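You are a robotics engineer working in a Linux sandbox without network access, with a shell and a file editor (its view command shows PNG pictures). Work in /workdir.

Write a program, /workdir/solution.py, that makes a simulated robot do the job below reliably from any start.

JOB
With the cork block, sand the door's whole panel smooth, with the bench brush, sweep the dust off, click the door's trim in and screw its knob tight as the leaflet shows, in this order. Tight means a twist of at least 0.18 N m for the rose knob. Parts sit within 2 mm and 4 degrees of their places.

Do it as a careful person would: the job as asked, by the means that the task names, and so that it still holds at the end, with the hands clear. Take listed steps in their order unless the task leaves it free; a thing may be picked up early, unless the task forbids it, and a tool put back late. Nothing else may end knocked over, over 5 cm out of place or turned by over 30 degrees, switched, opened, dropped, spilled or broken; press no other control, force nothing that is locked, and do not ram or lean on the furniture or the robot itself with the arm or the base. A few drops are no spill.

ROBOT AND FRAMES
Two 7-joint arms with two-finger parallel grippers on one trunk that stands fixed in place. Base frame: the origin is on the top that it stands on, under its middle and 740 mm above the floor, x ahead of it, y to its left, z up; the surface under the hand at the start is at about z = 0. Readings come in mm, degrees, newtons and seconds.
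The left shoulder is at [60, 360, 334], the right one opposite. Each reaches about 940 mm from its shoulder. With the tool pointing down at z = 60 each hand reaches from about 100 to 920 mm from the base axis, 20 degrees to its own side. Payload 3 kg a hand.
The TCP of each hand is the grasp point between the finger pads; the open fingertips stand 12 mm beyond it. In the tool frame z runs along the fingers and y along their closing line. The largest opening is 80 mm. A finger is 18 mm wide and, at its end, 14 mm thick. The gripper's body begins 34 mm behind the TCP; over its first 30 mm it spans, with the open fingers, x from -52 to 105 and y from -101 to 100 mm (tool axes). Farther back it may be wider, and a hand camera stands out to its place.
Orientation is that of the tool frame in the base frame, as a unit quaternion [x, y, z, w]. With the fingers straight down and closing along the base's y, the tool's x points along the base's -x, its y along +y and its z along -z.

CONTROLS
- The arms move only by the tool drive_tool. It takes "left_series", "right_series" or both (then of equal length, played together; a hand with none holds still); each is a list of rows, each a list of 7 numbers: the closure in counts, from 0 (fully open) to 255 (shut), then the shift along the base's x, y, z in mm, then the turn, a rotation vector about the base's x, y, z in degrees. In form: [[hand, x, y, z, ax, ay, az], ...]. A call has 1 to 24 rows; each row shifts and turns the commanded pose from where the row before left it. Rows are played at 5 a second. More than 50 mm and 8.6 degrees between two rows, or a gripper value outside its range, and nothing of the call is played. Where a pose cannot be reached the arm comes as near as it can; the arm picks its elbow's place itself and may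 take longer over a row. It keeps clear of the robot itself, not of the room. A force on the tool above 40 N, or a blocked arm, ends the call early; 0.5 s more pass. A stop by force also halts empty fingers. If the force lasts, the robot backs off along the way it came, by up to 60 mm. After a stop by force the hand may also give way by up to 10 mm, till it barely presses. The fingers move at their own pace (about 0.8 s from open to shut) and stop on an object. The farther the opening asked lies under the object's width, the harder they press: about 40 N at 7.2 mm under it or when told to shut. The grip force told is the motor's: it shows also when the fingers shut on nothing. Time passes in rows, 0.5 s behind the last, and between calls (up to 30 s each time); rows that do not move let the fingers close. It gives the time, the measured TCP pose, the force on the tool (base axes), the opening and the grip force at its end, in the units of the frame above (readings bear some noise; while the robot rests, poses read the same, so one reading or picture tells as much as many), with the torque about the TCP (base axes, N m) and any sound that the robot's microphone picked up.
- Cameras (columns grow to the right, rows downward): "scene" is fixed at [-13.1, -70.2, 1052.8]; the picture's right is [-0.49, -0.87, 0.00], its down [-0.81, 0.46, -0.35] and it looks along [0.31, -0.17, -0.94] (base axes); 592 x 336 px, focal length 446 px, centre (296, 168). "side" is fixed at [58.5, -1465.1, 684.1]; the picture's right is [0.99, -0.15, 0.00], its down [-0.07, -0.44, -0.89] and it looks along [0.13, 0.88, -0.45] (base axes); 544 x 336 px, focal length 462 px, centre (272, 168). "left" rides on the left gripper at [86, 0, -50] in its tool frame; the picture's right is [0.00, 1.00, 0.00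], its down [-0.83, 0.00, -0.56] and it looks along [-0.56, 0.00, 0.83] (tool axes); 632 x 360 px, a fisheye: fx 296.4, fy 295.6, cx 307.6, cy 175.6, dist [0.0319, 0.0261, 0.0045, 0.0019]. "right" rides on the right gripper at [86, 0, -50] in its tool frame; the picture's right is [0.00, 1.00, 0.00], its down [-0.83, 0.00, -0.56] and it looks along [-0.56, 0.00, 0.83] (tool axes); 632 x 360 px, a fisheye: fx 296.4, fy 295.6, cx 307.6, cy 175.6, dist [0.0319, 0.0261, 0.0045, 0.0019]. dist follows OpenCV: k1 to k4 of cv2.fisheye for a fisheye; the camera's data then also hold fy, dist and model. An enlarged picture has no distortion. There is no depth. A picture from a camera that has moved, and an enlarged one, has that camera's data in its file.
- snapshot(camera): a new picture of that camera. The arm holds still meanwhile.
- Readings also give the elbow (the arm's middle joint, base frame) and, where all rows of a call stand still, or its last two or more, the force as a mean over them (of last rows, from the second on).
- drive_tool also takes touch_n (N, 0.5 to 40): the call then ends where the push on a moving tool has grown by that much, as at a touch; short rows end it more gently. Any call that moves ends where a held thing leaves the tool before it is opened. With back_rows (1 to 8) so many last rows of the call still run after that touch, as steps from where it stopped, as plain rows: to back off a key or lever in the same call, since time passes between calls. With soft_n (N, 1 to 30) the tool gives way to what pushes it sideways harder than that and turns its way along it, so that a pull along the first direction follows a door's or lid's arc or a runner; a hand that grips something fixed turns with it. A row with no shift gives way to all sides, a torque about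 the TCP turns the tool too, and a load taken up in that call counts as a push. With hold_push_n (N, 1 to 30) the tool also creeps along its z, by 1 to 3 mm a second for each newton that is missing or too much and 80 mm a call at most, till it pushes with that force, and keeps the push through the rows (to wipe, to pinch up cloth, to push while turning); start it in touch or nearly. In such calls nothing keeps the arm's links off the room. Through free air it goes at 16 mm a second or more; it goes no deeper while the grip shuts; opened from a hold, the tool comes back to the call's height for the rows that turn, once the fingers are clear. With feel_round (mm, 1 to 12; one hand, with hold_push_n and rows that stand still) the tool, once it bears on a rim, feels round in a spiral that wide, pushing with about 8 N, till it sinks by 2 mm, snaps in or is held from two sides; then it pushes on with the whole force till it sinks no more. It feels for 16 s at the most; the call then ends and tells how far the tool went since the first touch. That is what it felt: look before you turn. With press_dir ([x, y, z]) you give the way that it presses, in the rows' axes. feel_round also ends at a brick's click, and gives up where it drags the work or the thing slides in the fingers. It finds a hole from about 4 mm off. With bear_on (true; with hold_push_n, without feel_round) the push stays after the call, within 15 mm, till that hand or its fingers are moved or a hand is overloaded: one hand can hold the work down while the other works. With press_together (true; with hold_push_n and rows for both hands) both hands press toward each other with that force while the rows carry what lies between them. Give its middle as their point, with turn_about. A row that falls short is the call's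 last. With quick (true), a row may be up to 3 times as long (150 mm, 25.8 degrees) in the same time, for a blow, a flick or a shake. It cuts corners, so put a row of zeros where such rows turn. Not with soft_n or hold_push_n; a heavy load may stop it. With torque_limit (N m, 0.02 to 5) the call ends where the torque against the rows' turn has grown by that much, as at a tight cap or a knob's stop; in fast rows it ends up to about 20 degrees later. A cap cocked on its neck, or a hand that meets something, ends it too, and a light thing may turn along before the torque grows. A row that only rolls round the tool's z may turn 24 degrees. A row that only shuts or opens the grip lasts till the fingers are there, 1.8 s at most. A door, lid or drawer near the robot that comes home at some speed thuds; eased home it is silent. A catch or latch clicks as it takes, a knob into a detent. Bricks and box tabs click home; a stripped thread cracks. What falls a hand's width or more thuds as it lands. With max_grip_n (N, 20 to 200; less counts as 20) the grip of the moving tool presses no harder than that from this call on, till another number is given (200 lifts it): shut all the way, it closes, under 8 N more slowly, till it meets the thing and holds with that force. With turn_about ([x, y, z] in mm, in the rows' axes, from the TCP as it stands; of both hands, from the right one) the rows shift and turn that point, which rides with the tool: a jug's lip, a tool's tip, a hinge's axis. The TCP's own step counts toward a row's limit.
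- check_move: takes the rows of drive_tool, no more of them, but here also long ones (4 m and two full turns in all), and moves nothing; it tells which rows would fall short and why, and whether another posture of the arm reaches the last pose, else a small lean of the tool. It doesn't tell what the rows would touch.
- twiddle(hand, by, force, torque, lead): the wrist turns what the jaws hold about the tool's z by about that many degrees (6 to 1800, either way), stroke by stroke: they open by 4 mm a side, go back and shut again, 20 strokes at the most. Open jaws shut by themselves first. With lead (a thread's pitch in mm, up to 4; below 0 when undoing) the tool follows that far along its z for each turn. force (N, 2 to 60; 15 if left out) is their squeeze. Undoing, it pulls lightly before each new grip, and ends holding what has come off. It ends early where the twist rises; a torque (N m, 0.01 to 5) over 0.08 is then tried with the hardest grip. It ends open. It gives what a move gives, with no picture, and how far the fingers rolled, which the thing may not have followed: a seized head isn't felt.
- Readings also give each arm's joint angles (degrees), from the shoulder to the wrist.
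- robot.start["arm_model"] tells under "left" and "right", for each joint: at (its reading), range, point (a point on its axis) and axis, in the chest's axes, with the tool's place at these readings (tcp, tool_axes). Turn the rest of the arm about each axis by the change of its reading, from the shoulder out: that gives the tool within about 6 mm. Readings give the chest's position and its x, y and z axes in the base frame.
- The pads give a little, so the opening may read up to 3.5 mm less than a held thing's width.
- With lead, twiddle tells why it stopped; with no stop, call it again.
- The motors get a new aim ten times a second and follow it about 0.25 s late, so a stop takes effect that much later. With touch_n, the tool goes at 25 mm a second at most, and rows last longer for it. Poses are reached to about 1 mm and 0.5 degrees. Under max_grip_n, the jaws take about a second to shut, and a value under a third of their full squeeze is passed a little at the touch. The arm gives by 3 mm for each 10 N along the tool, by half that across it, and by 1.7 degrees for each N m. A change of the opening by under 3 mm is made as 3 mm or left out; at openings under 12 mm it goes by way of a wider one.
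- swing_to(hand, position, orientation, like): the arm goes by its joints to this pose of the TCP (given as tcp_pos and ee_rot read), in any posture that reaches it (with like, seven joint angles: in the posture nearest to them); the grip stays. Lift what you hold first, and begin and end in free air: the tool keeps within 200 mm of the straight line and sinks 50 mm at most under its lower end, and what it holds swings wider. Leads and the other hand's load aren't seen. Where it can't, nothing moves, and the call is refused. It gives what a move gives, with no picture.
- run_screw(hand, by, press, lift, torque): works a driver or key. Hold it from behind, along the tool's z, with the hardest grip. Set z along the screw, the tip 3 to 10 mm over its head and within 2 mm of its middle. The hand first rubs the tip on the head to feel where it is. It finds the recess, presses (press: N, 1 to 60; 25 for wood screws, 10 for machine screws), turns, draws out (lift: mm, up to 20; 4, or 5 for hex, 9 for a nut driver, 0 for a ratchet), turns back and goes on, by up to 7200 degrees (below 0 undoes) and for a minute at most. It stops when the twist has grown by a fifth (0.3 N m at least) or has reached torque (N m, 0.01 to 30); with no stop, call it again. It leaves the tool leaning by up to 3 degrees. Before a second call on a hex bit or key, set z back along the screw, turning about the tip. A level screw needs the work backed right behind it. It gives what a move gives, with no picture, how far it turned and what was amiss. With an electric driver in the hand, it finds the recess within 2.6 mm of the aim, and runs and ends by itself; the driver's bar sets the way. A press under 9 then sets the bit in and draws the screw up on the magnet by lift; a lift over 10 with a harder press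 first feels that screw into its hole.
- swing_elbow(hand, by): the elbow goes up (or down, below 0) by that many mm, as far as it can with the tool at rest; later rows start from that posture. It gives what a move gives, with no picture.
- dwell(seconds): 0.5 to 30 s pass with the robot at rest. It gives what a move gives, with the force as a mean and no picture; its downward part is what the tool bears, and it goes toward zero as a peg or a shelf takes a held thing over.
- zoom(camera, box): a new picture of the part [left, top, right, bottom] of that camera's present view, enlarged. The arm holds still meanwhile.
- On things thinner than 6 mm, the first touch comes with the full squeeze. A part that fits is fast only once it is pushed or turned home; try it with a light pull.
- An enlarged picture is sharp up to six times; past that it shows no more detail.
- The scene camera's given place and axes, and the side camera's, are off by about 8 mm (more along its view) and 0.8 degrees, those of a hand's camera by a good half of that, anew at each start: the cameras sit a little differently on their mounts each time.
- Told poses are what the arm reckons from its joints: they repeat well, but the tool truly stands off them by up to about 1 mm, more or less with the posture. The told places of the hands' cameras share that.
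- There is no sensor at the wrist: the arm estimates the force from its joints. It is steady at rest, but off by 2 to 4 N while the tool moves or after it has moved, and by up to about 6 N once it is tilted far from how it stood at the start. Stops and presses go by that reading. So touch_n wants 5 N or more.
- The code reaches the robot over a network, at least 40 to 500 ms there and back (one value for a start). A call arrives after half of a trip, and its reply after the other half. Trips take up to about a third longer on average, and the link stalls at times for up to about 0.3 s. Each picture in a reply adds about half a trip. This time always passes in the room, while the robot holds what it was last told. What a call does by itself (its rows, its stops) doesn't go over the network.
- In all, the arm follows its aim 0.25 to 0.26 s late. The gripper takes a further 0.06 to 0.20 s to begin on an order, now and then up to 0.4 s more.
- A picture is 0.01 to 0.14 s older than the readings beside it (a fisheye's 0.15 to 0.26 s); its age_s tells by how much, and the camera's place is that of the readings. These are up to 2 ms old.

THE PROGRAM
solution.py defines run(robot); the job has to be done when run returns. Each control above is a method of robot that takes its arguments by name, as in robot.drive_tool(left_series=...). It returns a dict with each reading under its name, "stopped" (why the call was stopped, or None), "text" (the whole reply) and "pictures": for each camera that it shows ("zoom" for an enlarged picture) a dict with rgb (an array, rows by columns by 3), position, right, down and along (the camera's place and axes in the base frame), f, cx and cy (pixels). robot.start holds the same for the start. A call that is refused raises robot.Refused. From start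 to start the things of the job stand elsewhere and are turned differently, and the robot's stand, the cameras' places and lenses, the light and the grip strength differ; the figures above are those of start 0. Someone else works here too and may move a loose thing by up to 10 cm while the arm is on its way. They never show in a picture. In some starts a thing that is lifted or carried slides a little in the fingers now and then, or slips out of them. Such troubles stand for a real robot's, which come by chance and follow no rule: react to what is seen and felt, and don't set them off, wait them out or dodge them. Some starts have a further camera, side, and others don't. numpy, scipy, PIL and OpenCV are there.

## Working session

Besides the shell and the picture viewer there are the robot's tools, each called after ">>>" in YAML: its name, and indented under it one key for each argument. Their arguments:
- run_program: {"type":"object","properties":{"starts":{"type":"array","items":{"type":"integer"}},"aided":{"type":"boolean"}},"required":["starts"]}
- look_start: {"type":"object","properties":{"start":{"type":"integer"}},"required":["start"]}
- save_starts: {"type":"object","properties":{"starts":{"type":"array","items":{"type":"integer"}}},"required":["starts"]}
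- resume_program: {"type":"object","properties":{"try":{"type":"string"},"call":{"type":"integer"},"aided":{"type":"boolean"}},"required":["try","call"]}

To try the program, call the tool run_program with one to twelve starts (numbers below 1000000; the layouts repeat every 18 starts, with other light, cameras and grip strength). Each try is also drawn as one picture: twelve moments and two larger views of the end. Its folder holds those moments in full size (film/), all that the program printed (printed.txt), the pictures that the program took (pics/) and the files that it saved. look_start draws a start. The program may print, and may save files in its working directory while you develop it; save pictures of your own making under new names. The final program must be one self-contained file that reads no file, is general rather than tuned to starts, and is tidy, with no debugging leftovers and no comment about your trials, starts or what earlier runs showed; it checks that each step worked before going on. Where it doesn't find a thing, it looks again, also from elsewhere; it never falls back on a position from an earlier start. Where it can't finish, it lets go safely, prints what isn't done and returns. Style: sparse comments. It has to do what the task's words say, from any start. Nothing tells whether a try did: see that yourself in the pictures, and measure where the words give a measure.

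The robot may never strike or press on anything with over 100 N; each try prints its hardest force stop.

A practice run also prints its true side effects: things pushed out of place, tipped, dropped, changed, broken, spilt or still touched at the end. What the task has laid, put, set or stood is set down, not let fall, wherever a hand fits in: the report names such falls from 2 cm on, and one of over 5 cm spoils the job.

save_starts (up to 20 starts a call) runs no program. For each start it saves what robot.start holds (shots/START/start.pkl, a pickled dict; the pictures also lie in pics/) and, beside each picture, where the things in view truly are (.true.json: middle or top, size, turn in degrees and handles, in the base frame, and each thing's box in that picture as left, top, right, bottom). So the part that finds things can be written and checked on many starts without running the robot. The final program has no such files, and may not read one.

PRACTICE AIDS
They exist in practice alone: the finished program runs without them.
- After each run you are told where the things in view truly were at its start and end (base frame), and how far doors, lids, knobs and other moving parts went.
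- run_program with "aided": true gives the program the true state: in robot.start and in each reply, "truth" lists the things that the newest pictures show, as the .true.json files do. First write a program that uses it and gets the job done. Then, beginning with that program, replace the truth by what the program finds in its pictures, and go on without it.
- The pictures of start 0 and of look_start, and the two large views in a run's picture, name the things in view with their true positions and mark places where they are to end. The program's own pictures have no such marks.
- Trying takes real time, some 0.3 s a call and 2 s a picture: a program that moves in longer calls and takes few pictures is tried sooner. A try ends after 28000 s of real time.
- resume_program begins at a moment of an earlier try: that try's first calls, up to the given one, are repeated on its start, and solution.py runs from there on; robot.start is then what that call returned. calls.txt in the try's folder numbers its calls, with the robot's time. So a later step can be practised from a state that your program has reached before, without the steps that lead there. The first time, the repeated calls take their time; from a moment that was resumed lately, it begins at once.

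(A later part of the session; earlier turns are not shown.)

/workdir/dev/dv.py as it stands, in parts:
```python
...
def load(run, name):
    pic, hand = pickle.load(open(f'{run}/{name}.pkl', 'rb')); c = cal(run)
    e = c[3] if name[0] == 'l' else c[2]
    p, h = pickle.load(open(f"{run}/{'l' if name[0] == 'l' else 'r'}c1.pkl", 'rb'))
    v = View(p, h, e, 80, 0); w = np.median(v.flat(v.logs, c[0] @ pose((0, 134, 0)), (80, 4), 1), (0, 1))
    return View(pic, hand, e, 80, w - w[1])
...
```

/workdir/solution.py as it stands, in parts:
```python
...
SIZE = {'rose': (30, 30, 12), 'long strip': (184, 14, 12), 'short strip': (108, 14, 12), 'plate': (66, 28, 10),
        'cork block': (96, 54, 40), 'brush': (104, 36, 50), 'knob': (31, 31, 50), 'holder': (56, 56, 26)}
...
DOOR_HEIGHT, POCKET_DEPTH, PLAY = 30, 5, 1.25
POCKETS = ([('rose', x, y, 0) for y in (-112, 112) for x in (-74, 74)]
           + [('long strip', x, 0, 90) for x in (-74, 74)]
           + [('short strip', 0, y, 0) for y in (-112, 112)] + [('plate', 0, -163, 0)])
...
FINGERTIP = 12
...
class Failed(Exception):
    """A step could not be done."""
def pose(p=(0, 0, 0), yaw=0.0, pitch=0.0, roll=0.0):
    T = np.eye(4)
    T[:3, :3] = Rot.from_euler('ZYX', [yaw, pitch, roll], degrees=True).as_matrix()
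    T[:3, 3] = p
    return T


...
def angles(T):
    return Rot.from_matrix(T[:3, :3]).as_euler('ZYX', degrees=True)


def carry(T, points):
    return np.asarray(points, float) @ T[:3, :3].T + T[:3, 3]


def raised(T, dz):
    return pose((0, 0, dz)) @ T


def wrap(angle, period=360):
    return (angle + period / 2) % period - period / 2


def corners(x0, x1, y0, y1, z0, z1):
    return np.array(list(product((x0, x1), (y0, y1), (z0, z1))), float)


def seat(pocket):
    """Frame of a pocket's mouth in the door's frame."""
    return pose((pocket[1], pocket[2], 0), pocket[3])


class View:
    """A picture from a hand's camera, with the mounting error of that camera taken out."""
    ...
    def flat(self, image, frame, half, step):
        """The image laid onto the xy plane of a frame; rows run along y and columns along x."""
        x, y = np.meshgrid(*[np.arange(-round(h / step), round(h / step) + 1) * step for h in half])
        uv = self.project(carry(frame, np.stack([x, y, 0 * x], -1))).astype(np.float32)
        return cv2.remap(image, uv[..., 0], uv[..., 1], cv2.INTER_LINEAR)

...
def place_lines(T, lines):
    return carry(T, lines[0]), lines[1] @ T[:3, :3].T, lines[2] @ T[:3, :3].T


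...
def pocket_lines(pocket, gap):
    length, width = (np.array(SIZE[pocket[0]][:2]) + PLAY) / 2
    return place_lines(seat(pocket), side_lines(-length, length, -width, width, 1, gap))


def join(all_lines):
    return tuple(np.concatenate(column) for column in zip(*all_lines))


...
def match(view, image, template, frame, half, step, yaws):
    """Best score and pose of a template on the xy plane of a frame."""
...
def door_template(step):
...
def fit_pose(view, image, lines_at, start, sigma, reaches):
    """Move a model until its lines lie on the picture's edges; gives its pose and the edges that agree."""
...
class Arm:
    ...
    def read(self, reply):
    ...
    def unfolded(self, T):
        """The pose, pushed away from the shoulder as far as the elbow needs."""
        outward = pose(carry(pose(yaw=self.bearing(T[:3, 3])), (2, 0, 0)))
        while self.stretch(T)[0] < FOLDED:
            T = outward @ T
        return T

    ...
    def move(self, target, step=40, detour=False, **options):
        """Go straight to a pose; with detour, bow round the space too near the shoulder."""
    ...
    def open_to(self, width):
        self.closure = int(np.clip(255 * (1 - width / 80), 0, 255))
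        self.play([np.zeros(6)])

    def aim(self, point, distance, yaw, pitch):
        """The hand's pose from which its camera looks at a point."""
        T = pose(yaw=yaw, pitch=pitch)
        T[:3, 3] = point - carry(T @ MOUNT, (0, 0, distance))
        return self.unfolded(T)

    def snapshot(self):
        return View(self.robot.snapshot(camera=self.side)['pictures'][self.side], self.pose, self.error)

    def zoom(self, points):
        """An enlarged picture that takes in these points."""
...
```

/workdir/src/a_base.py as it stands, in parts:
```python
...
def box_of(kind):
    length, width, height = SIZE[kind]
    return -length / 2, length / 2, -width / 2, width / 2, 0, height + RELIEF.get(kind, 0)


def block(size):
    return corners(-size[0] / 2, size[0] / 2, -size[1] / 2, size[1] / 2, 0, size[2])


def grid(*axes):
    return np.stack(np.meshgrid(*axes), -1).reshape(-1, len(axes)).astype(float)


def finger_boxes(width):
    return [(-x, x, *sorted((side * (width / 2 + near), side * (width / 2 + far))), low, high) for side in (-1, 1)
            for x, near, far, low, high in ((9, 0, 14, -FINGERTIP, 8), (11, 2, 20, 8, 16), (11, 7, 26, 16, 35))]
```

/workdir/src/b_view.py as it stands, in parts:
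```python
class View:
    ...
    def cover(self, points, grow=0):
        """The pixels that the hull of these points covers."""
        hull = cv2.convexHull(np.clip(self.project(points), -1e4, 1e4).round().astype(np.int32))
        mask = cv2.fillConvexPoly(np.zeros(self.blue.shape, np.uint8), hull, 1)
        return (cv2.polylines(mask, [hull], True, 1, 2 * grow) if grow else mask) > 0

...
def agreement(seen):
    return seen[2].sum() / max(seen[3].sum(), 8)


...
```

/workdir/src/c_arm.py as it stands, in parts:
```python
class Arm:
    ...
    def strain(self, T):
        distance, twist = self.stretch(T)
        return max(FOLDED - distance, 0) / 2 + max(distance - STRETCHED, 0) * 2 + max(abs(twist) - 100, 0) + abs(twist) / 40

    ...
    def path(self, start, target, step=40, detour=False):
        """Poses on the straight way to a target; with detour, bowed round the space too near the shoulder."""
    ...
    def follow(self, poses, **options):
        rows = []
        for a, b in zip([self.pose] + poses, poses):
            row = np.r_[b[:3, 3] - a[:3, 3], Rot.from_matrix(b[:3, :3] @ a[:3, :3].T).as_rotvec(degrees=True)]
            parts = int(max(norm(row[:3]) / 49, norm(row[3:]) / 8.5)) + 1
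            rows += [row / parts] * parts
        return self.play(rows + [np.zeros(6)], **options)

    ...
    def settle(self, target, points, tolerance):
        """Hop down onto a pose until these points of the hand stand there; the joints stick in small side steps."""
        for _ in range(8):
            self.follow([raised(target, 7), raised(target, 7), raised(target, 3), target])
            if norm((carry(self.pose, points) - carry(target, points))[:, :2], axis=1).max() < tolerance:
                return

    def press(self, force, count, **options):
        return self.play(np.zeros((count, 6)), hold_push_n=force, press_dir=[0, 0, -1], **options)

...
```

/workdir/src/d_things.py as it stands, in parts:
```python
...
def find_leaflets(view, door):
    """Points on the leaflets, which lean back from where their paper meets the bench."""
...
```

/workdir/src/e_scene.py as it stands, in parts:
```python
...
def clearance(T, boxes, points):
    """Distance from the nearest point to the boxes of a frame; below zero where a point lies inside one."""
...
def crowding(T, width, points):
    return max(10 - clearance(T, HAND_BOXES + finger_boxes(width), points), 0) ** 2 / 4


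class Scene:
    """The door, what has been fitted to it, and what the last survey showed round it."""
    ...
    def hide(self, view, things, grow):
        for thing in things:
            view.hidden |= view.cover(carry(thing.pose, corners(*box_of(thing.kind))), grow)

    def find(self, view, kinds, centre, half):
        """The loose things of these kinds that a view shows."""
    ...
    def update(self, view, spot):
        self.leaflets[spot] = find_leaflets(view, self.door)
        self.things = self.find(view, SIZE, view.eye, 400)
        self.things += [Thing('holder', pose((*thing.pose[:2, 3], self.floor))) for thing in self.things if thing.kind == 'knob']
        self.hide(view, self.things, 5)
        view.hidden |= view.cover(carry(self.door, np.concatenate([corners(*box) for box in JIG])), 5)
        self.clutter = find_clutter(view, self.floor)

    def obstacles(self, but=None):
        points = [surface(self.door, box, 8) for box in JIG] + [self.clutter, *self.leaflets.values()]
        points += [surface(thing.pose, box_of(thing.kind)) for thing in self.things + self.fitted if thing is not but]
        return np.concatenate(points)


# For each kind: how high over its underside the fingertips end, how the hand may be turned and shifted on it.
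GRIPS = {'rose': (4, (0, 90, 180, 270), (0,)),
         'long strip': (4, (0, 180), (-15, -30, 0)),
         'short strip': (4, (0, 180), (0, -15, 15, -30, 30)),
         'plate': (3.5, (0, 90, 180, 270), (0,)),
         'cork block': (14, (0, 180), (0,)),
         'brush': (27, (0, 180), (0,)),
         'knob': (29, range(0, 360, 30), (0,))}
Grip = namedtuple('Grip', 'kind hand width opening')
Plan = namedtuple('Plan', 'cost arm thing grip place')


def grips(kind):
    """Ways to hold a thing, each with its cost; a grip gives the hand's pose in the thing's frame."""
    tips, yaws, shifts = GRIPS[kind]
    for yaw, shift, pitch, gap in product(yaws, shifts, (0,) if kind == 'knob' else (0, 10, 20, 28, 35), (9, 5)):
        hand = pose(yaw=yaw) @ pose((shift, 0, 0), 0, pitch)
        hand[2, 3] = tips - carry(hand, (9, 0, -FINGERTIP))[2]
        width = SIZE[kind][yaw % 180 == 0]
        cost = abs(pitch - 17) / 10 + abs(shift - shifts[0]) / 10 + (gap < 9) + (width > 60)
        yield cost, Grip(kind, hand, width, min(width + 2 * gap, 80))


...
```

```bash
cd /workdir; python3 - <<'E'
s=open('src/e_scene.py').read()
a=s.index("def grips(kind)")
s=s[:a]+'''def grips(kind, pitches):
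    """Ways to hold a thing, each with its cost; a grip gives the hand's pose in the thing's frame."""
    tips, yaws, shifts = GRIPS[kind]
    for yaw, shift, pitch, gap in product(yaws, shifts, pitches, (9, 5)):
        hand = pose(yaw=yaw) @ pose((shift, 0, 0), 0, pitch)
        hand[2, 3] = tips - carry(hand, corners(-9, 9, 0, 0, -FINGERTIP, 0))[:, 2].min()
        width = SIZE[kind][yaw % 180 == 0]
        cost = abs(pitch - 17) / 10 + abs(shift - shifts[0]) / 10 + (gap < 9) + (width > 60)
        yield cost, Grip(kind, hand, width, min(width + 2 * gap, 80))


def best_plan(scene, arms, kind, places, pitches):
    """The easiest way to take a thing of this kind to one of some places; the first place is preferred."""
    best = Plan(WORST, None, None, None, None)
    for thing in [thing for thing in scene.things if thing.kind == kind]:
        obstacles = scene.obstacles(but=thing)
        for (arm, change), (cost, grip) in product(arms.items(), list(grips(kind, pitches))):
            pick = thing.pose @ grip.hand
            cost += change + max(arm.strain(raised(pick, dz)) for dz in (0, CLOSE_UP))
            if cost < best.cost:
                cost += max(crowding(raised(pick, dz), width, obstacles) for dz, width in ((0, grip.opening), (50, 80), (CLOSE_UP, 80)))
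            for k, place in enumerate(places if cost < best.cost else []):
                put = place @ grip.hand
                total = cost + 8 * (k > 0) + max(arm.strain(raised(put, dz)) for dz in (0, 40))
                if total < best.cost:
                    total += crowding(raised(put, 8), grip.width + 8, obstacles)
                if total < best.cost:
                    best = Plan(total, arm, thing, grip, place)
    return best
'''
s=s.replace("Plan = namedtuple('Plan', 'cost arm thing grip place')\n","Plan = namedtuple('Plan', 'cost arm thing grip place')\nPITCHES, AWKWARD, WORST = (20, 10, 28, 0, 35), 30, 90\n")
s=s.replace('''        return np.concatenate(points)

''','''        return np.concatenate(points)

    def free_places(self, kind, near):
        """Clear spots of the bench beside the door, round a point."""
        points, reach = self.obstacles(), SIZE[kind][0] / 2 + 35
        side = np.sign(near[1] - self.door[1, 3])
        spots = grid(self.door[0, 3] + np.arange(-100, 101, 25), self.door[1, 3] + side * np.arange(230, 381, 25), [self.floor])
        return [pose(p) for p in spots if clearance(pose(p), [(-reach, reach, -50, 50, 0, 60)], points) > 0][::2]

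''',1)
open('src/e_scene.py','w').write(s)
E
cat > src/f_job.py <<'E'


class Job:
    def __init__(self, robot):
        self.robot = robot
        self.left, self.right = Arm(robot, 'left'), Arm(robot, 'right')
        self.arm, self.scene, self.origin = self.right, None, None
        self.last_seen = {}

    # Getting about

    def use(self, arm):
        if arm is not self.arm:
            self.travel(self.arm.rest)
            self.arm = arm
        return arm

    def travel(self, target):
        """Go to a pose by the lowest of a few routes that keeps clear of everything."""
        arm = self.arm
        points = self.scene.obstacles() if self.scene else np.zeros((0, 3))
        hang = arm.load.hand[2, 3] if arm.load else FINGERTIP
        lane = self.scene.door[0, 3] if self.scene else target[0, 3]
        best = (-np.inf, None)
        for level, by_lane in product((60, 85, 130, HIGH - FINGERTIP), (False, True)):
            z = max(level + hang, arm.pose[2, 3], target[2, 3])
            start, end = (raised(T, z - T[2, 3]) for T in (arm.pose, target))
            stops = [start, end]
            if by_lane:
                stops[1:1] = [arm.unfolded(pose((min(lane - T[0, 3], 0), 0, 0)) @ T) for T in stops]
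            across = [T for a, b in zip(stops, stops[1:]) for T in arm.path(a, b, 30, detour=True)]
            room = min(min(clearance(T, HAND_BOXES + finger_boxes(arm.width), points),
                           clearance(T @ inv(arm.load.hand), [box_of(arm.load.kind)], points) if arm.load else 12) for T in across)
            if room > best[0] + 1:
                best = (room, arm.path(arm.pose, start, 25) + across + arm.path(end, target, 25))
            if room > 11:
                break
        arm.follow(best[1])

    def back_off(self):
        """After a mishap: put down what is held, and rise clear."""
        arm = self.arm
        if arm.load:
            arm.move(raised(arm.pose, 30), 10)
            self.set_down(self.origin)
        arm.open_to(min(arm.width + 10, 80))
        arm.move(raised(arm.pose, max(130 - arm.pose[2, 3], 0)), 20)

    def attempt(self, step, tries=6):
        for _ in range(tries):
            try:
                step()
                return True
            except (Failed, self.robot.Refused) as trouble:
                print('Trouble:', trouble)
            try:
                self.back_off()
            except (Failed, self.robot.Refused) as trouble:
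                print('Trouble in backing off:', trouble)
        return False

    # Looking

    def calibrate(self, arm, door, middle, stations, firmness):
        self.use(arm).open_to(80)
        views = []
        for yaw, pitch, distance in stations:
            target = arm.aim(carry(door, (0, middle, 0)), distance, yaw, pitch)
            arm.move(target, detour=True)
            views.append(arm.zoom(carry(door, corners(-95, 95, -182, 132, 0, 0))))
        arm.move(raised(arm.pose, HIGH - arm.pose[2, 3]))
        door, arm.error = calibrate(views, door, firmness)
        white = np.median(views[0].flat(views[0].logs, door @ pose((0, 134, 0)), (80, 4), 1), (0, 1))
        arm.white = arm.white + white - white[1]
        return door

    def find_door(self):
        for arm in (self.left, self.right):
            arm.move(raised(arm.pose, HIGH - arm.pose[2, 3]))
        for arm in (self.left, self.right):
            arm.move(arm.rest, detour=True)
        arm = self.arm = self.right
        for y in (-330, -60, -560):
            arm.move(arm.unfolded(pose((400, y, HIGH), 0, 25)), detour=True)
            view = arm.snapshot()
            score, door = match(view, view.blue, door_template(3), pose((*view.eye[:2], DOOR_HEIGHT)), 420, 3, range(0, 360, 4))
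            if score > 0.65:
                break
        else:
            raise Failed('the door was not seen')
        stations = ((0, 30, 300), (0, 0, 330), (70, 10, 330), (60, 35, 280), (-70, 10, 330), (-60, 35, 280))
        door = self.calibrate(arm, door, -25, stations, 0.01)
        scene = Scene(door)
        arm.move(pose((door[0, 3] + 80, door[1, 3], HIGH), 0, 10), detour=True)
        scene.leaflets['door'] = find_leaflets(arm.snapshot(), door)
        self.calibrate(self.left, door, 20, ((-10, 30, 280), (0, 0, 330), (-110, 0, 300), (-70, 10, 250)), 1)
        self.scene = scene

    def survey(self, spot):
        """Look straight down on the bench from high over a spot given from the door."""
        below = np.array([*self.scene.door[:2, 3] + spot, self.scene.floor])
        target = self.arm.aim(below, 480, 0, 34)
        if self.arm.strain(target) > 10:
            target = self.use(self.left if self.arm is self.right else self.right).aim(below, 480, 0, 34)
        self.travel(target)
        self.arm.open_to(80)
        self.scene.update(self.arm.zoom(below + corners(-400, 400, -400, 400, 0, 0)), spot)
        self.last_seen.update({thing.kind: spot for thing in self.scene.things})

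    def choose(self, kind, places, pitches):
        """Look for a thing, from one spot after another, until there is a way to take it."""
        arms = {self.left: 3, self.right: 3, self.arm: 0}
        for spot in dict.fromkeys([self.last_seen.get(kind, SPOTS[0]), *SPOTS]):
            self.survey(spot)
            plan = best_plan(self.scene, arms, kind, places, pitches)
            if plan.cost > AWKWARD and kind in TRIM:
                aside = best_plan(self.scene, arms, kind, self.scene.free_places(kind, self.arm.pose[:3, 3]), (*pitches, -10, -20))
                if aside.cost + 10 < plan.cost:
                    self.set_down(self.take(aside).place)
                    self.survey(spot)
                    plan = best_plan(self.scene, arms, kind, places, pitches)
            if plan.arm:
                return plan
        raise Failed(f'no {kind} was seen that can be taken')

    # Taking and putting down

    def take(self, plan):
        """Look closely at the planned thing and grip it; gives the plan with the grip as it came out."""
        arm, thing, grip = self.use(plan.arm), plan.thing, plan.grip
        self.scene.things = [other for other in self.scene.things if other is not thing]
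        arm.open_to(80)
        self.travel(raised(thing.pose @ grip.hand, CLOSE_UP))
        margin = np.array(SIZE[thing.kind]) + (60, 60, 0)
        view = arm.zoom(carry(thing.pose, block(margin)))
        near = [found.pose for found in self.scene.find(view, [thing.kind], thing.pose[:3, 3], 100)
                if norm(found.pose[:3, 3] - thing.pose[:3, 3]) < 12]
        if not near:
            raise Failed(f'the {thing.kind} is no longer where it was seen')
        yaw = angles(thing.pose)[0]
        self.origin = pose(near[0][:3, 3], yaw + wrap(angles(near[0])[0] - yaw, 90))
        pick = self.origin @ grip.hand
        arm.open_to(grip.opening)
        above = SIZE[thing.kind][2] + 14 - GRIPS[thing.kind][0]
        arm.move(raised(pick, above + 7), 25)
        arm.settle(raised(pick, above), np.zeros((1, 3)), 0.5)
        if arm.move(pick, 5, touch_n=14):
            raise Failed(f'the fingers met something on their way to the {thing.kind}')
        arm.open_to(0, max_grip_n=200)
        if not -4.5 < arm.width - grip.width < 2:
            raise Failed(f'the fingers did not close on the {thing.kind}')
        hand = inv(self.origin) @ arm.pose
        centred = pose((-carry(inv(hand), (0, 0, 0))[1] * hand[:3, 1]) * -1) @ hand
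        arm.load = grip._replace(hand=centred, width=arm.width)
        arm.move(raised(arm.pose, 25), 10)
        return plan._replace(grip=arm.load)

    def set_down(self, place):
        arm, grip = self.arm, self.arm.load
        self.travel(raised(place @ grip.hand, 20))
        arm.move(raised(place @ grip.hand, 8), 6)
        arm.move(raised(place @ grip.hand, -6), 1, touch_n=6)
        arm.open_to(grip.opening)
        arm.move(raised(arm.pose, 60), 15)

    # Sanding and sweeping

    def panel_marks(self):
        """Pictures of the panel's marks."""
        arm = self.use(self.right)
        self.travel(arm.aim(self.scene.door[:3, 3], 260, 0, 30))
        arm.open_to(80)
        view = arm.zoom(carry(self.scene.door, corners(-60, 60, -100, 100, 0, 0)))
        return view

    def rub(self, kind, force, strokes):
        """Press a tool on the panel and draw it to and fro along these lines; then put it back."""
        door = self.scene.door
        plan = self.take(self.choose(kind, [door], PITCHES))
        arm, hand = self.arm, plan.grip.hand
        stops = [door @ pose((x, y, 0)) @ hand for x, y in strokes]
        self.travel(raised(stops[0], 20))
        arm.move(raised(stops[0], 8), 6)
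        arm.move(raised(stops[0], -8), 1, touch_n=6)
        arm.press(force, 4)
        height = arm.pose[2, 3] - stops[0][2, 3]
        for i in range(1, len(stops), 2):
            line = [raised(T, arm.pose[2, 3] - T[2, 3]) for T in stops[i:i + 2]]
            way = [T for a, b in zip([arm.pose] + line, line) for T in arm.path(a, b, 25)]
            if arm.follow(way, hold_push_n=force, press_dir=[0, 0, -1]):
                raise Failed(f'the {kind} caught on something')
        arm.move(raised(arm.pose, 25), 10)
        self.set_down(self.origin)

    def sand(self):
        self.rub('cork block', 12, [(0, 0)] + [(x, y) for x in (10, -10, 10, -10, 0) * 2 for y in (80, -80)]
                 + [(x, y) for y in (-72, 72) for x in (-14, 14) * 5])
        self.panel_marks()

    def sweep(self):
        self.rub('brush', 7, [(0, 80)] + [(x, y) for x in (8, -8) for y in (-95, 95)])
        self.panel_marks()

    # Trim

    def sight(self, mouth):
        """Measure the held part and its pocket in one picture; gives the hand's pose with the part in the mouth."""
        arm, scene = self.arm, self.scene
        size = SIZE[arm.load.kind]
        part = arm.pose @ inv(arm.load.hand)
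        view = arm.zoom(np.r_[carry(part, block(size)), carry(mouth, block(np.add(size, (50, 50, -size[2]))))])
        fingers = view.hidden.copy()
        scene.hide(view, scene.fitted, 4)
        view.hidden &= fingers | ~view.cover(carry(part, block(size)))
        stages = [(-view.gold, 7), (-view.gold, 4), (view.blue, 2), (view.blue, 1.2), (view.blue, 0.8)]
        part, seen = fit_pose(view, stages, partial(box_lines, size), part, (2, 0.3, 0.5, 0.3, 1, 0.3))
        if agreement(seen) < 0.3:
            raise Failed(f'the {arm.load.kind} sits askew in the fingers')
        scene.hide(view, scene.fitted + [Thing(arm.load.kind, part)], 6)
        empty = [pocket for pocket in POCKETS if not any(norm(thing.pose[:2, 3] - (scene.door @ seat(pocket))[:2, 3]) < 5 for thing in scene.fitted)]
        lines = place_lines(inv(mouth) @ scene.door, join([pocket_lines(pocket, 3) for pocket in empty]))
        mouth, seen = fit_pose(view, product([view.blue], (3, 2, 1.2, 0.8)), lambda _: lines, mouth, (1, 1, 0.1, 0.1, 0.02, 0.02))
        arm.load = arm.load._replace(hand=inv(part) @ view.hand)
        return mouth

    def insert(self, mouth):
        arm = self.arm
        kind = arm.load.kind
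        inward = np.sign(carry(inv(mouth), self.scene.door[:3, 3])[1])
        self.travel(mouth @ pose((0, 22 * inward * ('strip' in kind), 30)) @ arm.load.hand)
        mouth = self.sight(mouth)
        target = mouth @ arm.load.hand
        arm.move(raised(target, 14), 15)
        arm.settle(raised(target, 3), carry(inv(arm.load.hand), block(SIZE[kind])), 0.3)
        arm.press(8, 6)
        if arm.pose[2, 3] > target[2, 3] - 1.8:
            arm.press(9, 3, feel_round=3)
        if arm.pose[2, 3] > target[2, 3] - 1.8:
            raise Failed(f'the {kind} did not go into its pocket')
        return mouth

    def click(self, kind, mouth, grip):
        """Press a part that lies in its pocket home with the shut fingertips."""
        arm = self.arm
        arm.open_to(grip.width + 10)
        arm.move(raised(arm.pose, 28), 10)
        arm.open_to(0)
        hand = pose((0, 0, 0), *angles(mouth @ grip.hand))
        tip = carry(hand, (9 * np.sign(angles(hand)[1].round()), 0, -FINGERTIP))
        top = carry(mouth, (0, 0, box_of(kind)[5] - POCKET_DEPTH))
        arm.heard = ''
        arm.move(pose(top - tip + (0, 0, 10)) @ hand, 15)
        arm.move(pose(top - tip + (0, 0, 3.5)) @ hand, 4)
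        for force in (10, 20, 28):
            arm.press(force, 6)
            if 'snap' in arm.heard:
                break
        proud = (arm.pose[:3, 3] + tip - top)[2]
        arm.move(raised(arm.pose, 30), 10)
        if not ('snap' in arm.heard or kind == 'plate' and proud < 2):
            raise Failed(f'the {kind} did not click in')

    def fit(self, pocket):
        kind = pocket[0]
        mouths = [self.scene.door @ seat(pocket) @ pose(yaw=yaw) for yaw in range(0, 360, 90 if kind == 'rose' else 180)]
        plan = self.take(self.choose(kind, mouths, PITCHES))
        mouth = self.insert(plan.place)
        self.click(kind, mouth, self.arm.load)
        self.scene.fitted.append(Thing(kind, raised(plan.place, -POCKET_DEPTH)))


SPOTS = [(65, -310), (65, 320), (65, 0), (-10, 250), (130, 360), (-10, -360), (130, -260)]


def run(robot):
    job = Job(robot)
    steps = [('finding the door', job.find_door), ('sanding the panel', job.sand), ('sweeping the dust off', job.sweep)]
    steps += [(f'clicking in a {pocket[0]}', partial(job.fit, pocket)) for pocket in POCKETS]
    while steps and job.attempt(steps[0][1]):
        steps.pop(0)
    job.attempt(lambda: job.travel(job.arm.rest), 2)
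    print('Not done: ' + '; '.join(name for name, _ in steps) if steps else 'The job is done.')
E
cat > dev/tail.py <<'E'


# ---- development hooks (not part of the final program)
import pickle as _pk
np.set_printoptions(precision=2, suppress=True, linewidth=200)
_n = [0]
def _keep(tag, view, *extra):
    _n[0] += 1
    _pk.dump((view.picture, view.hand, view._args, extra), open('%03d_%s.pkl' % (_n[0], tag), 'wb'))
_vi = View.__init__
def _vinit(self, picture, hand, error, width, white):
    _vi(self, picture, hand, error, width, white); self._args = (error, width, white)
View.__init__ = _vinit
_z = Arm.zoom
def _zoom(self, points):
    import sys
    v = _z(self, points); f = sys._getframe(1); job = f.f_locals.get('self')
    _keep(f.f_code.co_name, v, self.side, tuple(self.load) if self.load else None, job.scene.door if getattr(job, 'scene', None) else None,
          [tuple(t) for t in job.scene.fitted] if getattr(job, 'scene', None) else None, f.f_locals.get('mouth'))
    return v
Arm.zoom = _zoom
def _st(a):
    r = a.reply; s = a.side
    return '%s t%.0f p%s a%s F%s w%.1f q%s' % (s[0], r['clock'], a.pose[:3, 3].round(1), angles(a.pose).round(1), np.round(r[s + '_contact_force']).astype(int), a.width, np.round(r[s + '_joint angles']).astype(int))
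_calls = [0]
_rd = Arm.read
def _read(self, reply):
    o = _rd(self, reply)
    if reply.get('stopped') and 'touch' not in reply['stopped']: print('   STOP', reply['stopped'][:230], _st(self))
    ex = [l for l in reply.get('text', '').split('\n') if l and not l.startswith(('left_', 'right_', 'clock', 'chest', 'stops so', 'stopped'))]
    if ex and reply is not self.robot.start: print('   note', str(ex)[:260])
    return o
Arm.read = _read
def _wrap(cls, name, show):
    f = getattr(cls, name)
    def g(self, *a, **k):
        r = f(self, *a, **k); show(self, r, *a, **k); return r
    setattr(cls, name, g)
_wrap(Job, 'choose', lambda j, p, *a: print('plan', p.thing.kind, p.arm.side, 'cost %.0f' % p.cost, 'at', p.thing.pose[:3, 3].round(), '%.0f' % angles(p.thing.pose)[0], 'grip', p.grip.hand[:3, 3].round(), angles(p.grip.hand)[:2].round(), p.grip.opening, 'to', p.place[:2, 3].round(), '%.0f' % angles(p.place)[0]))
_wrap(Job, 'take', lambda j, p, *a: print('  took, close-up shift', (j.origin[:3, 3] - p.thing.pose[:3, 3]).round(1), _st(j.arm)))
_wrap(Job, 'set_down', lambda j, r, *a: print('  set down', _st(j.arm)))
_wrap(Job, 'find_door', lambda j, r: print('door', j.scene.door[:3, 3], angles(j.scene.door), j.right.error, j.left.error))
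_wrap(Arm, 'press', lambda a, r, f, n, **k: print('    press', f, k or '', _st(a), a.heard))
_wrap(Arm, 'settle', lambda a, r, T, pts, tol: tol < 0.4 and print('    settle miss', (a.pose[:3, 3] - T[:3, 3]).round(2), (angles(a.pose) - angles(T)).round(2), 'z %.1f' % T[2, 3]))
_sg = Job.sight
def _sight(self, mouth):
    h = self.arm.load.hand; m = _sg(self, mouth); d = h @ inv(self.arm.load.hand); e = inv(mouth) @ m
    print('    sight part', d[:3, 3], angles(d), 'mouth', e[:3, 3], angles(e)); return m
Job.sight = _sight
_fl = Arm.follow
def _follow(self, poses, **o):
    r = _fl(self, poses, **o)
    if not o and norm(self.pose[:3, 3] - poses[-1][:3, 3]) > 4: print('   SHORT', poses[-1][:3, 3].round(), angles(poses[-1]).round(), _st(self))
    return r
Arm.follow = _follow
E
cat > dev/build.sh <<'E'
#!/bin/bash
cd /workdir; cat src/[a-y]_*.py "$@" > solution.py; python3 -c "import ast;ast.parse(open('solution.py').read())"
E
chmod +x dev/build.sh; dev/build.sh dev/tail.py; python3 -m pyflakes solution.py 2>&1 | head
```

```text
python3.13: No module named pyflakes
```

```bash
cd /workdir; python3 - <<'E'
s=open('src/f_job.py').read()
s=s.replace('''        hand = inv(self.origin) @ arm.pose
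        centred = pose((-carry(inv(hand), (0, 0, 0))[1] * hand[:3, 1]) * -1) @ hand
        arm.load = grip._replace(hand=centred, width=arm.width)
''','''        x, _, z = carry(inv(pick), arm.pose[:3, 3])
        arm.load = grip._replace(hand=grip.hand @ pose((x, 0, z)), width=arm.width)
''')
open('src/f_job.py','w').write(s)
E
dev/build.sh dev/tail.py
```

```text
(no output)
```

>>> run_program:
  starts: [0]

```text
start 0: the program ran to its end; ended at 952 s after 528 calls; force stops 4, the hardest at 40 N; side effects: none; picture: runs/020_start0/film.png
truly, at the start (base frame, mm): cork block middle [285.0, -575.0, 20.0], turned 10.0 degrees; rough door paint middle [335.0, -284.0, 31.0], turned -90.0 degrees; bench brush middle [218.0, -677.0, 25.0], turned -18.0 degrees; door dust middle [335.0, -284.0, 31.0], turned -90.0 degrees; leaf backplate middle [346.0, -671.0, 6.0], turned -82.0 degrees; corner rose middle [345.0, 103.0, 10.0], turned -61.0 degrees; corner rose middle [358.0, 31.0, 10.0], turned -85.0 degrees; corner rose middle [562.0, 47.0, 10.0], turned -117.0 degrees; corner rose middle [448.0, 72.0, 10.0], turned -59.0 degrees; long beading strip middle [421.0, -60.0, 8.0], turned -3.0 degrees; long beading strip middle [334.0, -18.0, 8.0], turned 4.0 degrees; short beading strip middle [261.0, 24.0, 8.0], turned -86.0 degrees; short beading strip middle [233.0, 80.0, 8.0], turned -64.0 degrees; rose knob middle [409.0, -561.0, 33.0], turned -90.0 degrees; door leaflet middle [585.0, -343.0, 133.0], turned -92.0 degrees; knob holder middle [409.0, -561.0, 13.0], turned -90.0 degrees
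truly, at the end (base frame, mm): cork block middle [287.0, -577.0, 20.0], turned 8.0 degrees; rough door paint middle [335.0, -284.0, 31.0], turned -90.0 degrees; bench brush middle [219.0, -678.0, 25.0], turned -18.0 degrees; door dust middle [335.0, -284.0, 31.0], turned -90.0 degrees; leaf backplate middle [335.0, -447.0, 31.0], turned -90.0 degrees; corner rose middle [409.0, -396.0, 35.0], turned -90.0 degrees; corner rose middle [409.0, -172.0, 35.0], turned -90.0 degrees; corner rose middle [261.0, -172.0, 35.0], turned -90.0 degrees; corner rose middle [261.0, -396.0, 35.0], turned -90.0 degrees; long beading strip middle [409.0, -284.0, 33.0], turned -90.0 degrees; long beading strip middle [261.0, -284.0, 33.0], turned -90.0 degrees; short beading strip middle [335.0, -396.0, 33.0], turned -90.0 degrees; short beading strip middle [335.0, -172.0, 33.0], turned -90.0 degrees; rose knob middle [409.0, -561.0, 33.0], turned -90.0 degrees; foam roller middle [385.0, 570.0, 50.0], turned 0.0 degrees; ribbed sleeve middle [395.0, 670.0, 48.0], turned 0.0 degrees
0.1 -1.3 -0. ] r t916 p[ 346.  -671.9   41.7] a[ 8.  20.1 -0.1] F[ 1 -2 -2] w26.9 q[-57  21  12 140 -36  37 -22]
   note ["right joints allow a turn about the tool's z of: [120.0, -200.0]"]
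    sight part [ 0.93  0.04 -3.44] [-0.06 -1.53 -0.12] mouth [ 0.7  -0.49 -0.01] [-0.01 -0.    0.  ]
   note ["right joints allow a turn about the tool's z of: [120.0, -240.0]"]
   note ["right joints allow a turn about the tool's z of: [120.0, -240.0]"]
   note ["right joints allow a turn about the tool's z of: [120.0, -240.0]"]
   note ["right joints allow a turn about the tool's z of: [120.0, -240.0]"]
   note ["right joints allow a turn about the tool's z of: [120.0, -240.0]"]
   note ["right joints allow a turn about the tool's z of: [120.0, -240.0]"]
   note ["right joints allow a turn about the tool's z of: [120.0, -240.0]"]
   note ["right joints allow a turn about the tool's z of: [120.0, -240.0]"]
   note ["right joints allow a turn about the tool's z of: [120.0, -240.0]"]
    settle miss [-0.07  0.05 -0.3 ] [0.31 0.   0.26] z 54.0
   note ["right joints allow a turn about the tool's z of: [120.0, -240.0]"]
    press 8  r t935 p[ 335.4 -447.    49.2] a[ 0.3 21.6  0.4] F[ 2 -1  3] w26.6 q[-46  10  27 160 -20  34   0] snap
   note ["right joints allow a turn about the tool's z of: [120.0, -240.0]"]
   note ["right joints allow a turn about the tool's z of: [120.0, -200.0]"]
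   note ["right joints allow a turn about the tool's z of: [120.0, -200.0]"]
   note ["right joints allow a turn about the tool's z of: [120.0, -240.0]"]
   note ["right joints allow a turn about the tool's z of: [120.0, -240.0]"]
   note ["right joints allow a turn about the tool's z of: [120.0, -240.0]"]
    press 10  r t942 p[ 331.  -447.4   50.8] a[-0.4 21.5 -0.2] F[ 0 -4  8] w0.0 q[-46   9  27 161 -20  33   0] 
   note ["right joints allow a turn about the tool's z of: [120.0, -240.0]"]
    press 20  r t944 p[ 331.1 -447.4   50.7] a[-0.4 21.5 -0.2] F[-4 -2 24] w0.0 q[-46   9  27 161 -20  33   0] 
   note ["right joints allow a turn about the tool's z of: [120.0, -240.0]"]
    press 28  r t946 p[ 331.1 -447.4   50.7] a[-0.4 21.5 -0.2] F[-5 -2 28] w0.0 q[-46   9  27 161 -20  33   0] 
   note ["right joints allow a turn about the tool's z of: [120.0, -200.0]"]
   SHORT [ 331. -447.   81.] [-0. 21. -0.] r t948 p[ 331.2 -447.1   73.9] a[-0.5 21.6 -0.3] F[ 4 -3 -3] w0.0 q[-46   2  29 162 -12  37  -5]
   note ["right joints allow a turn about the tool's z of: [140.0, -200.0]"]
The job is done.
```

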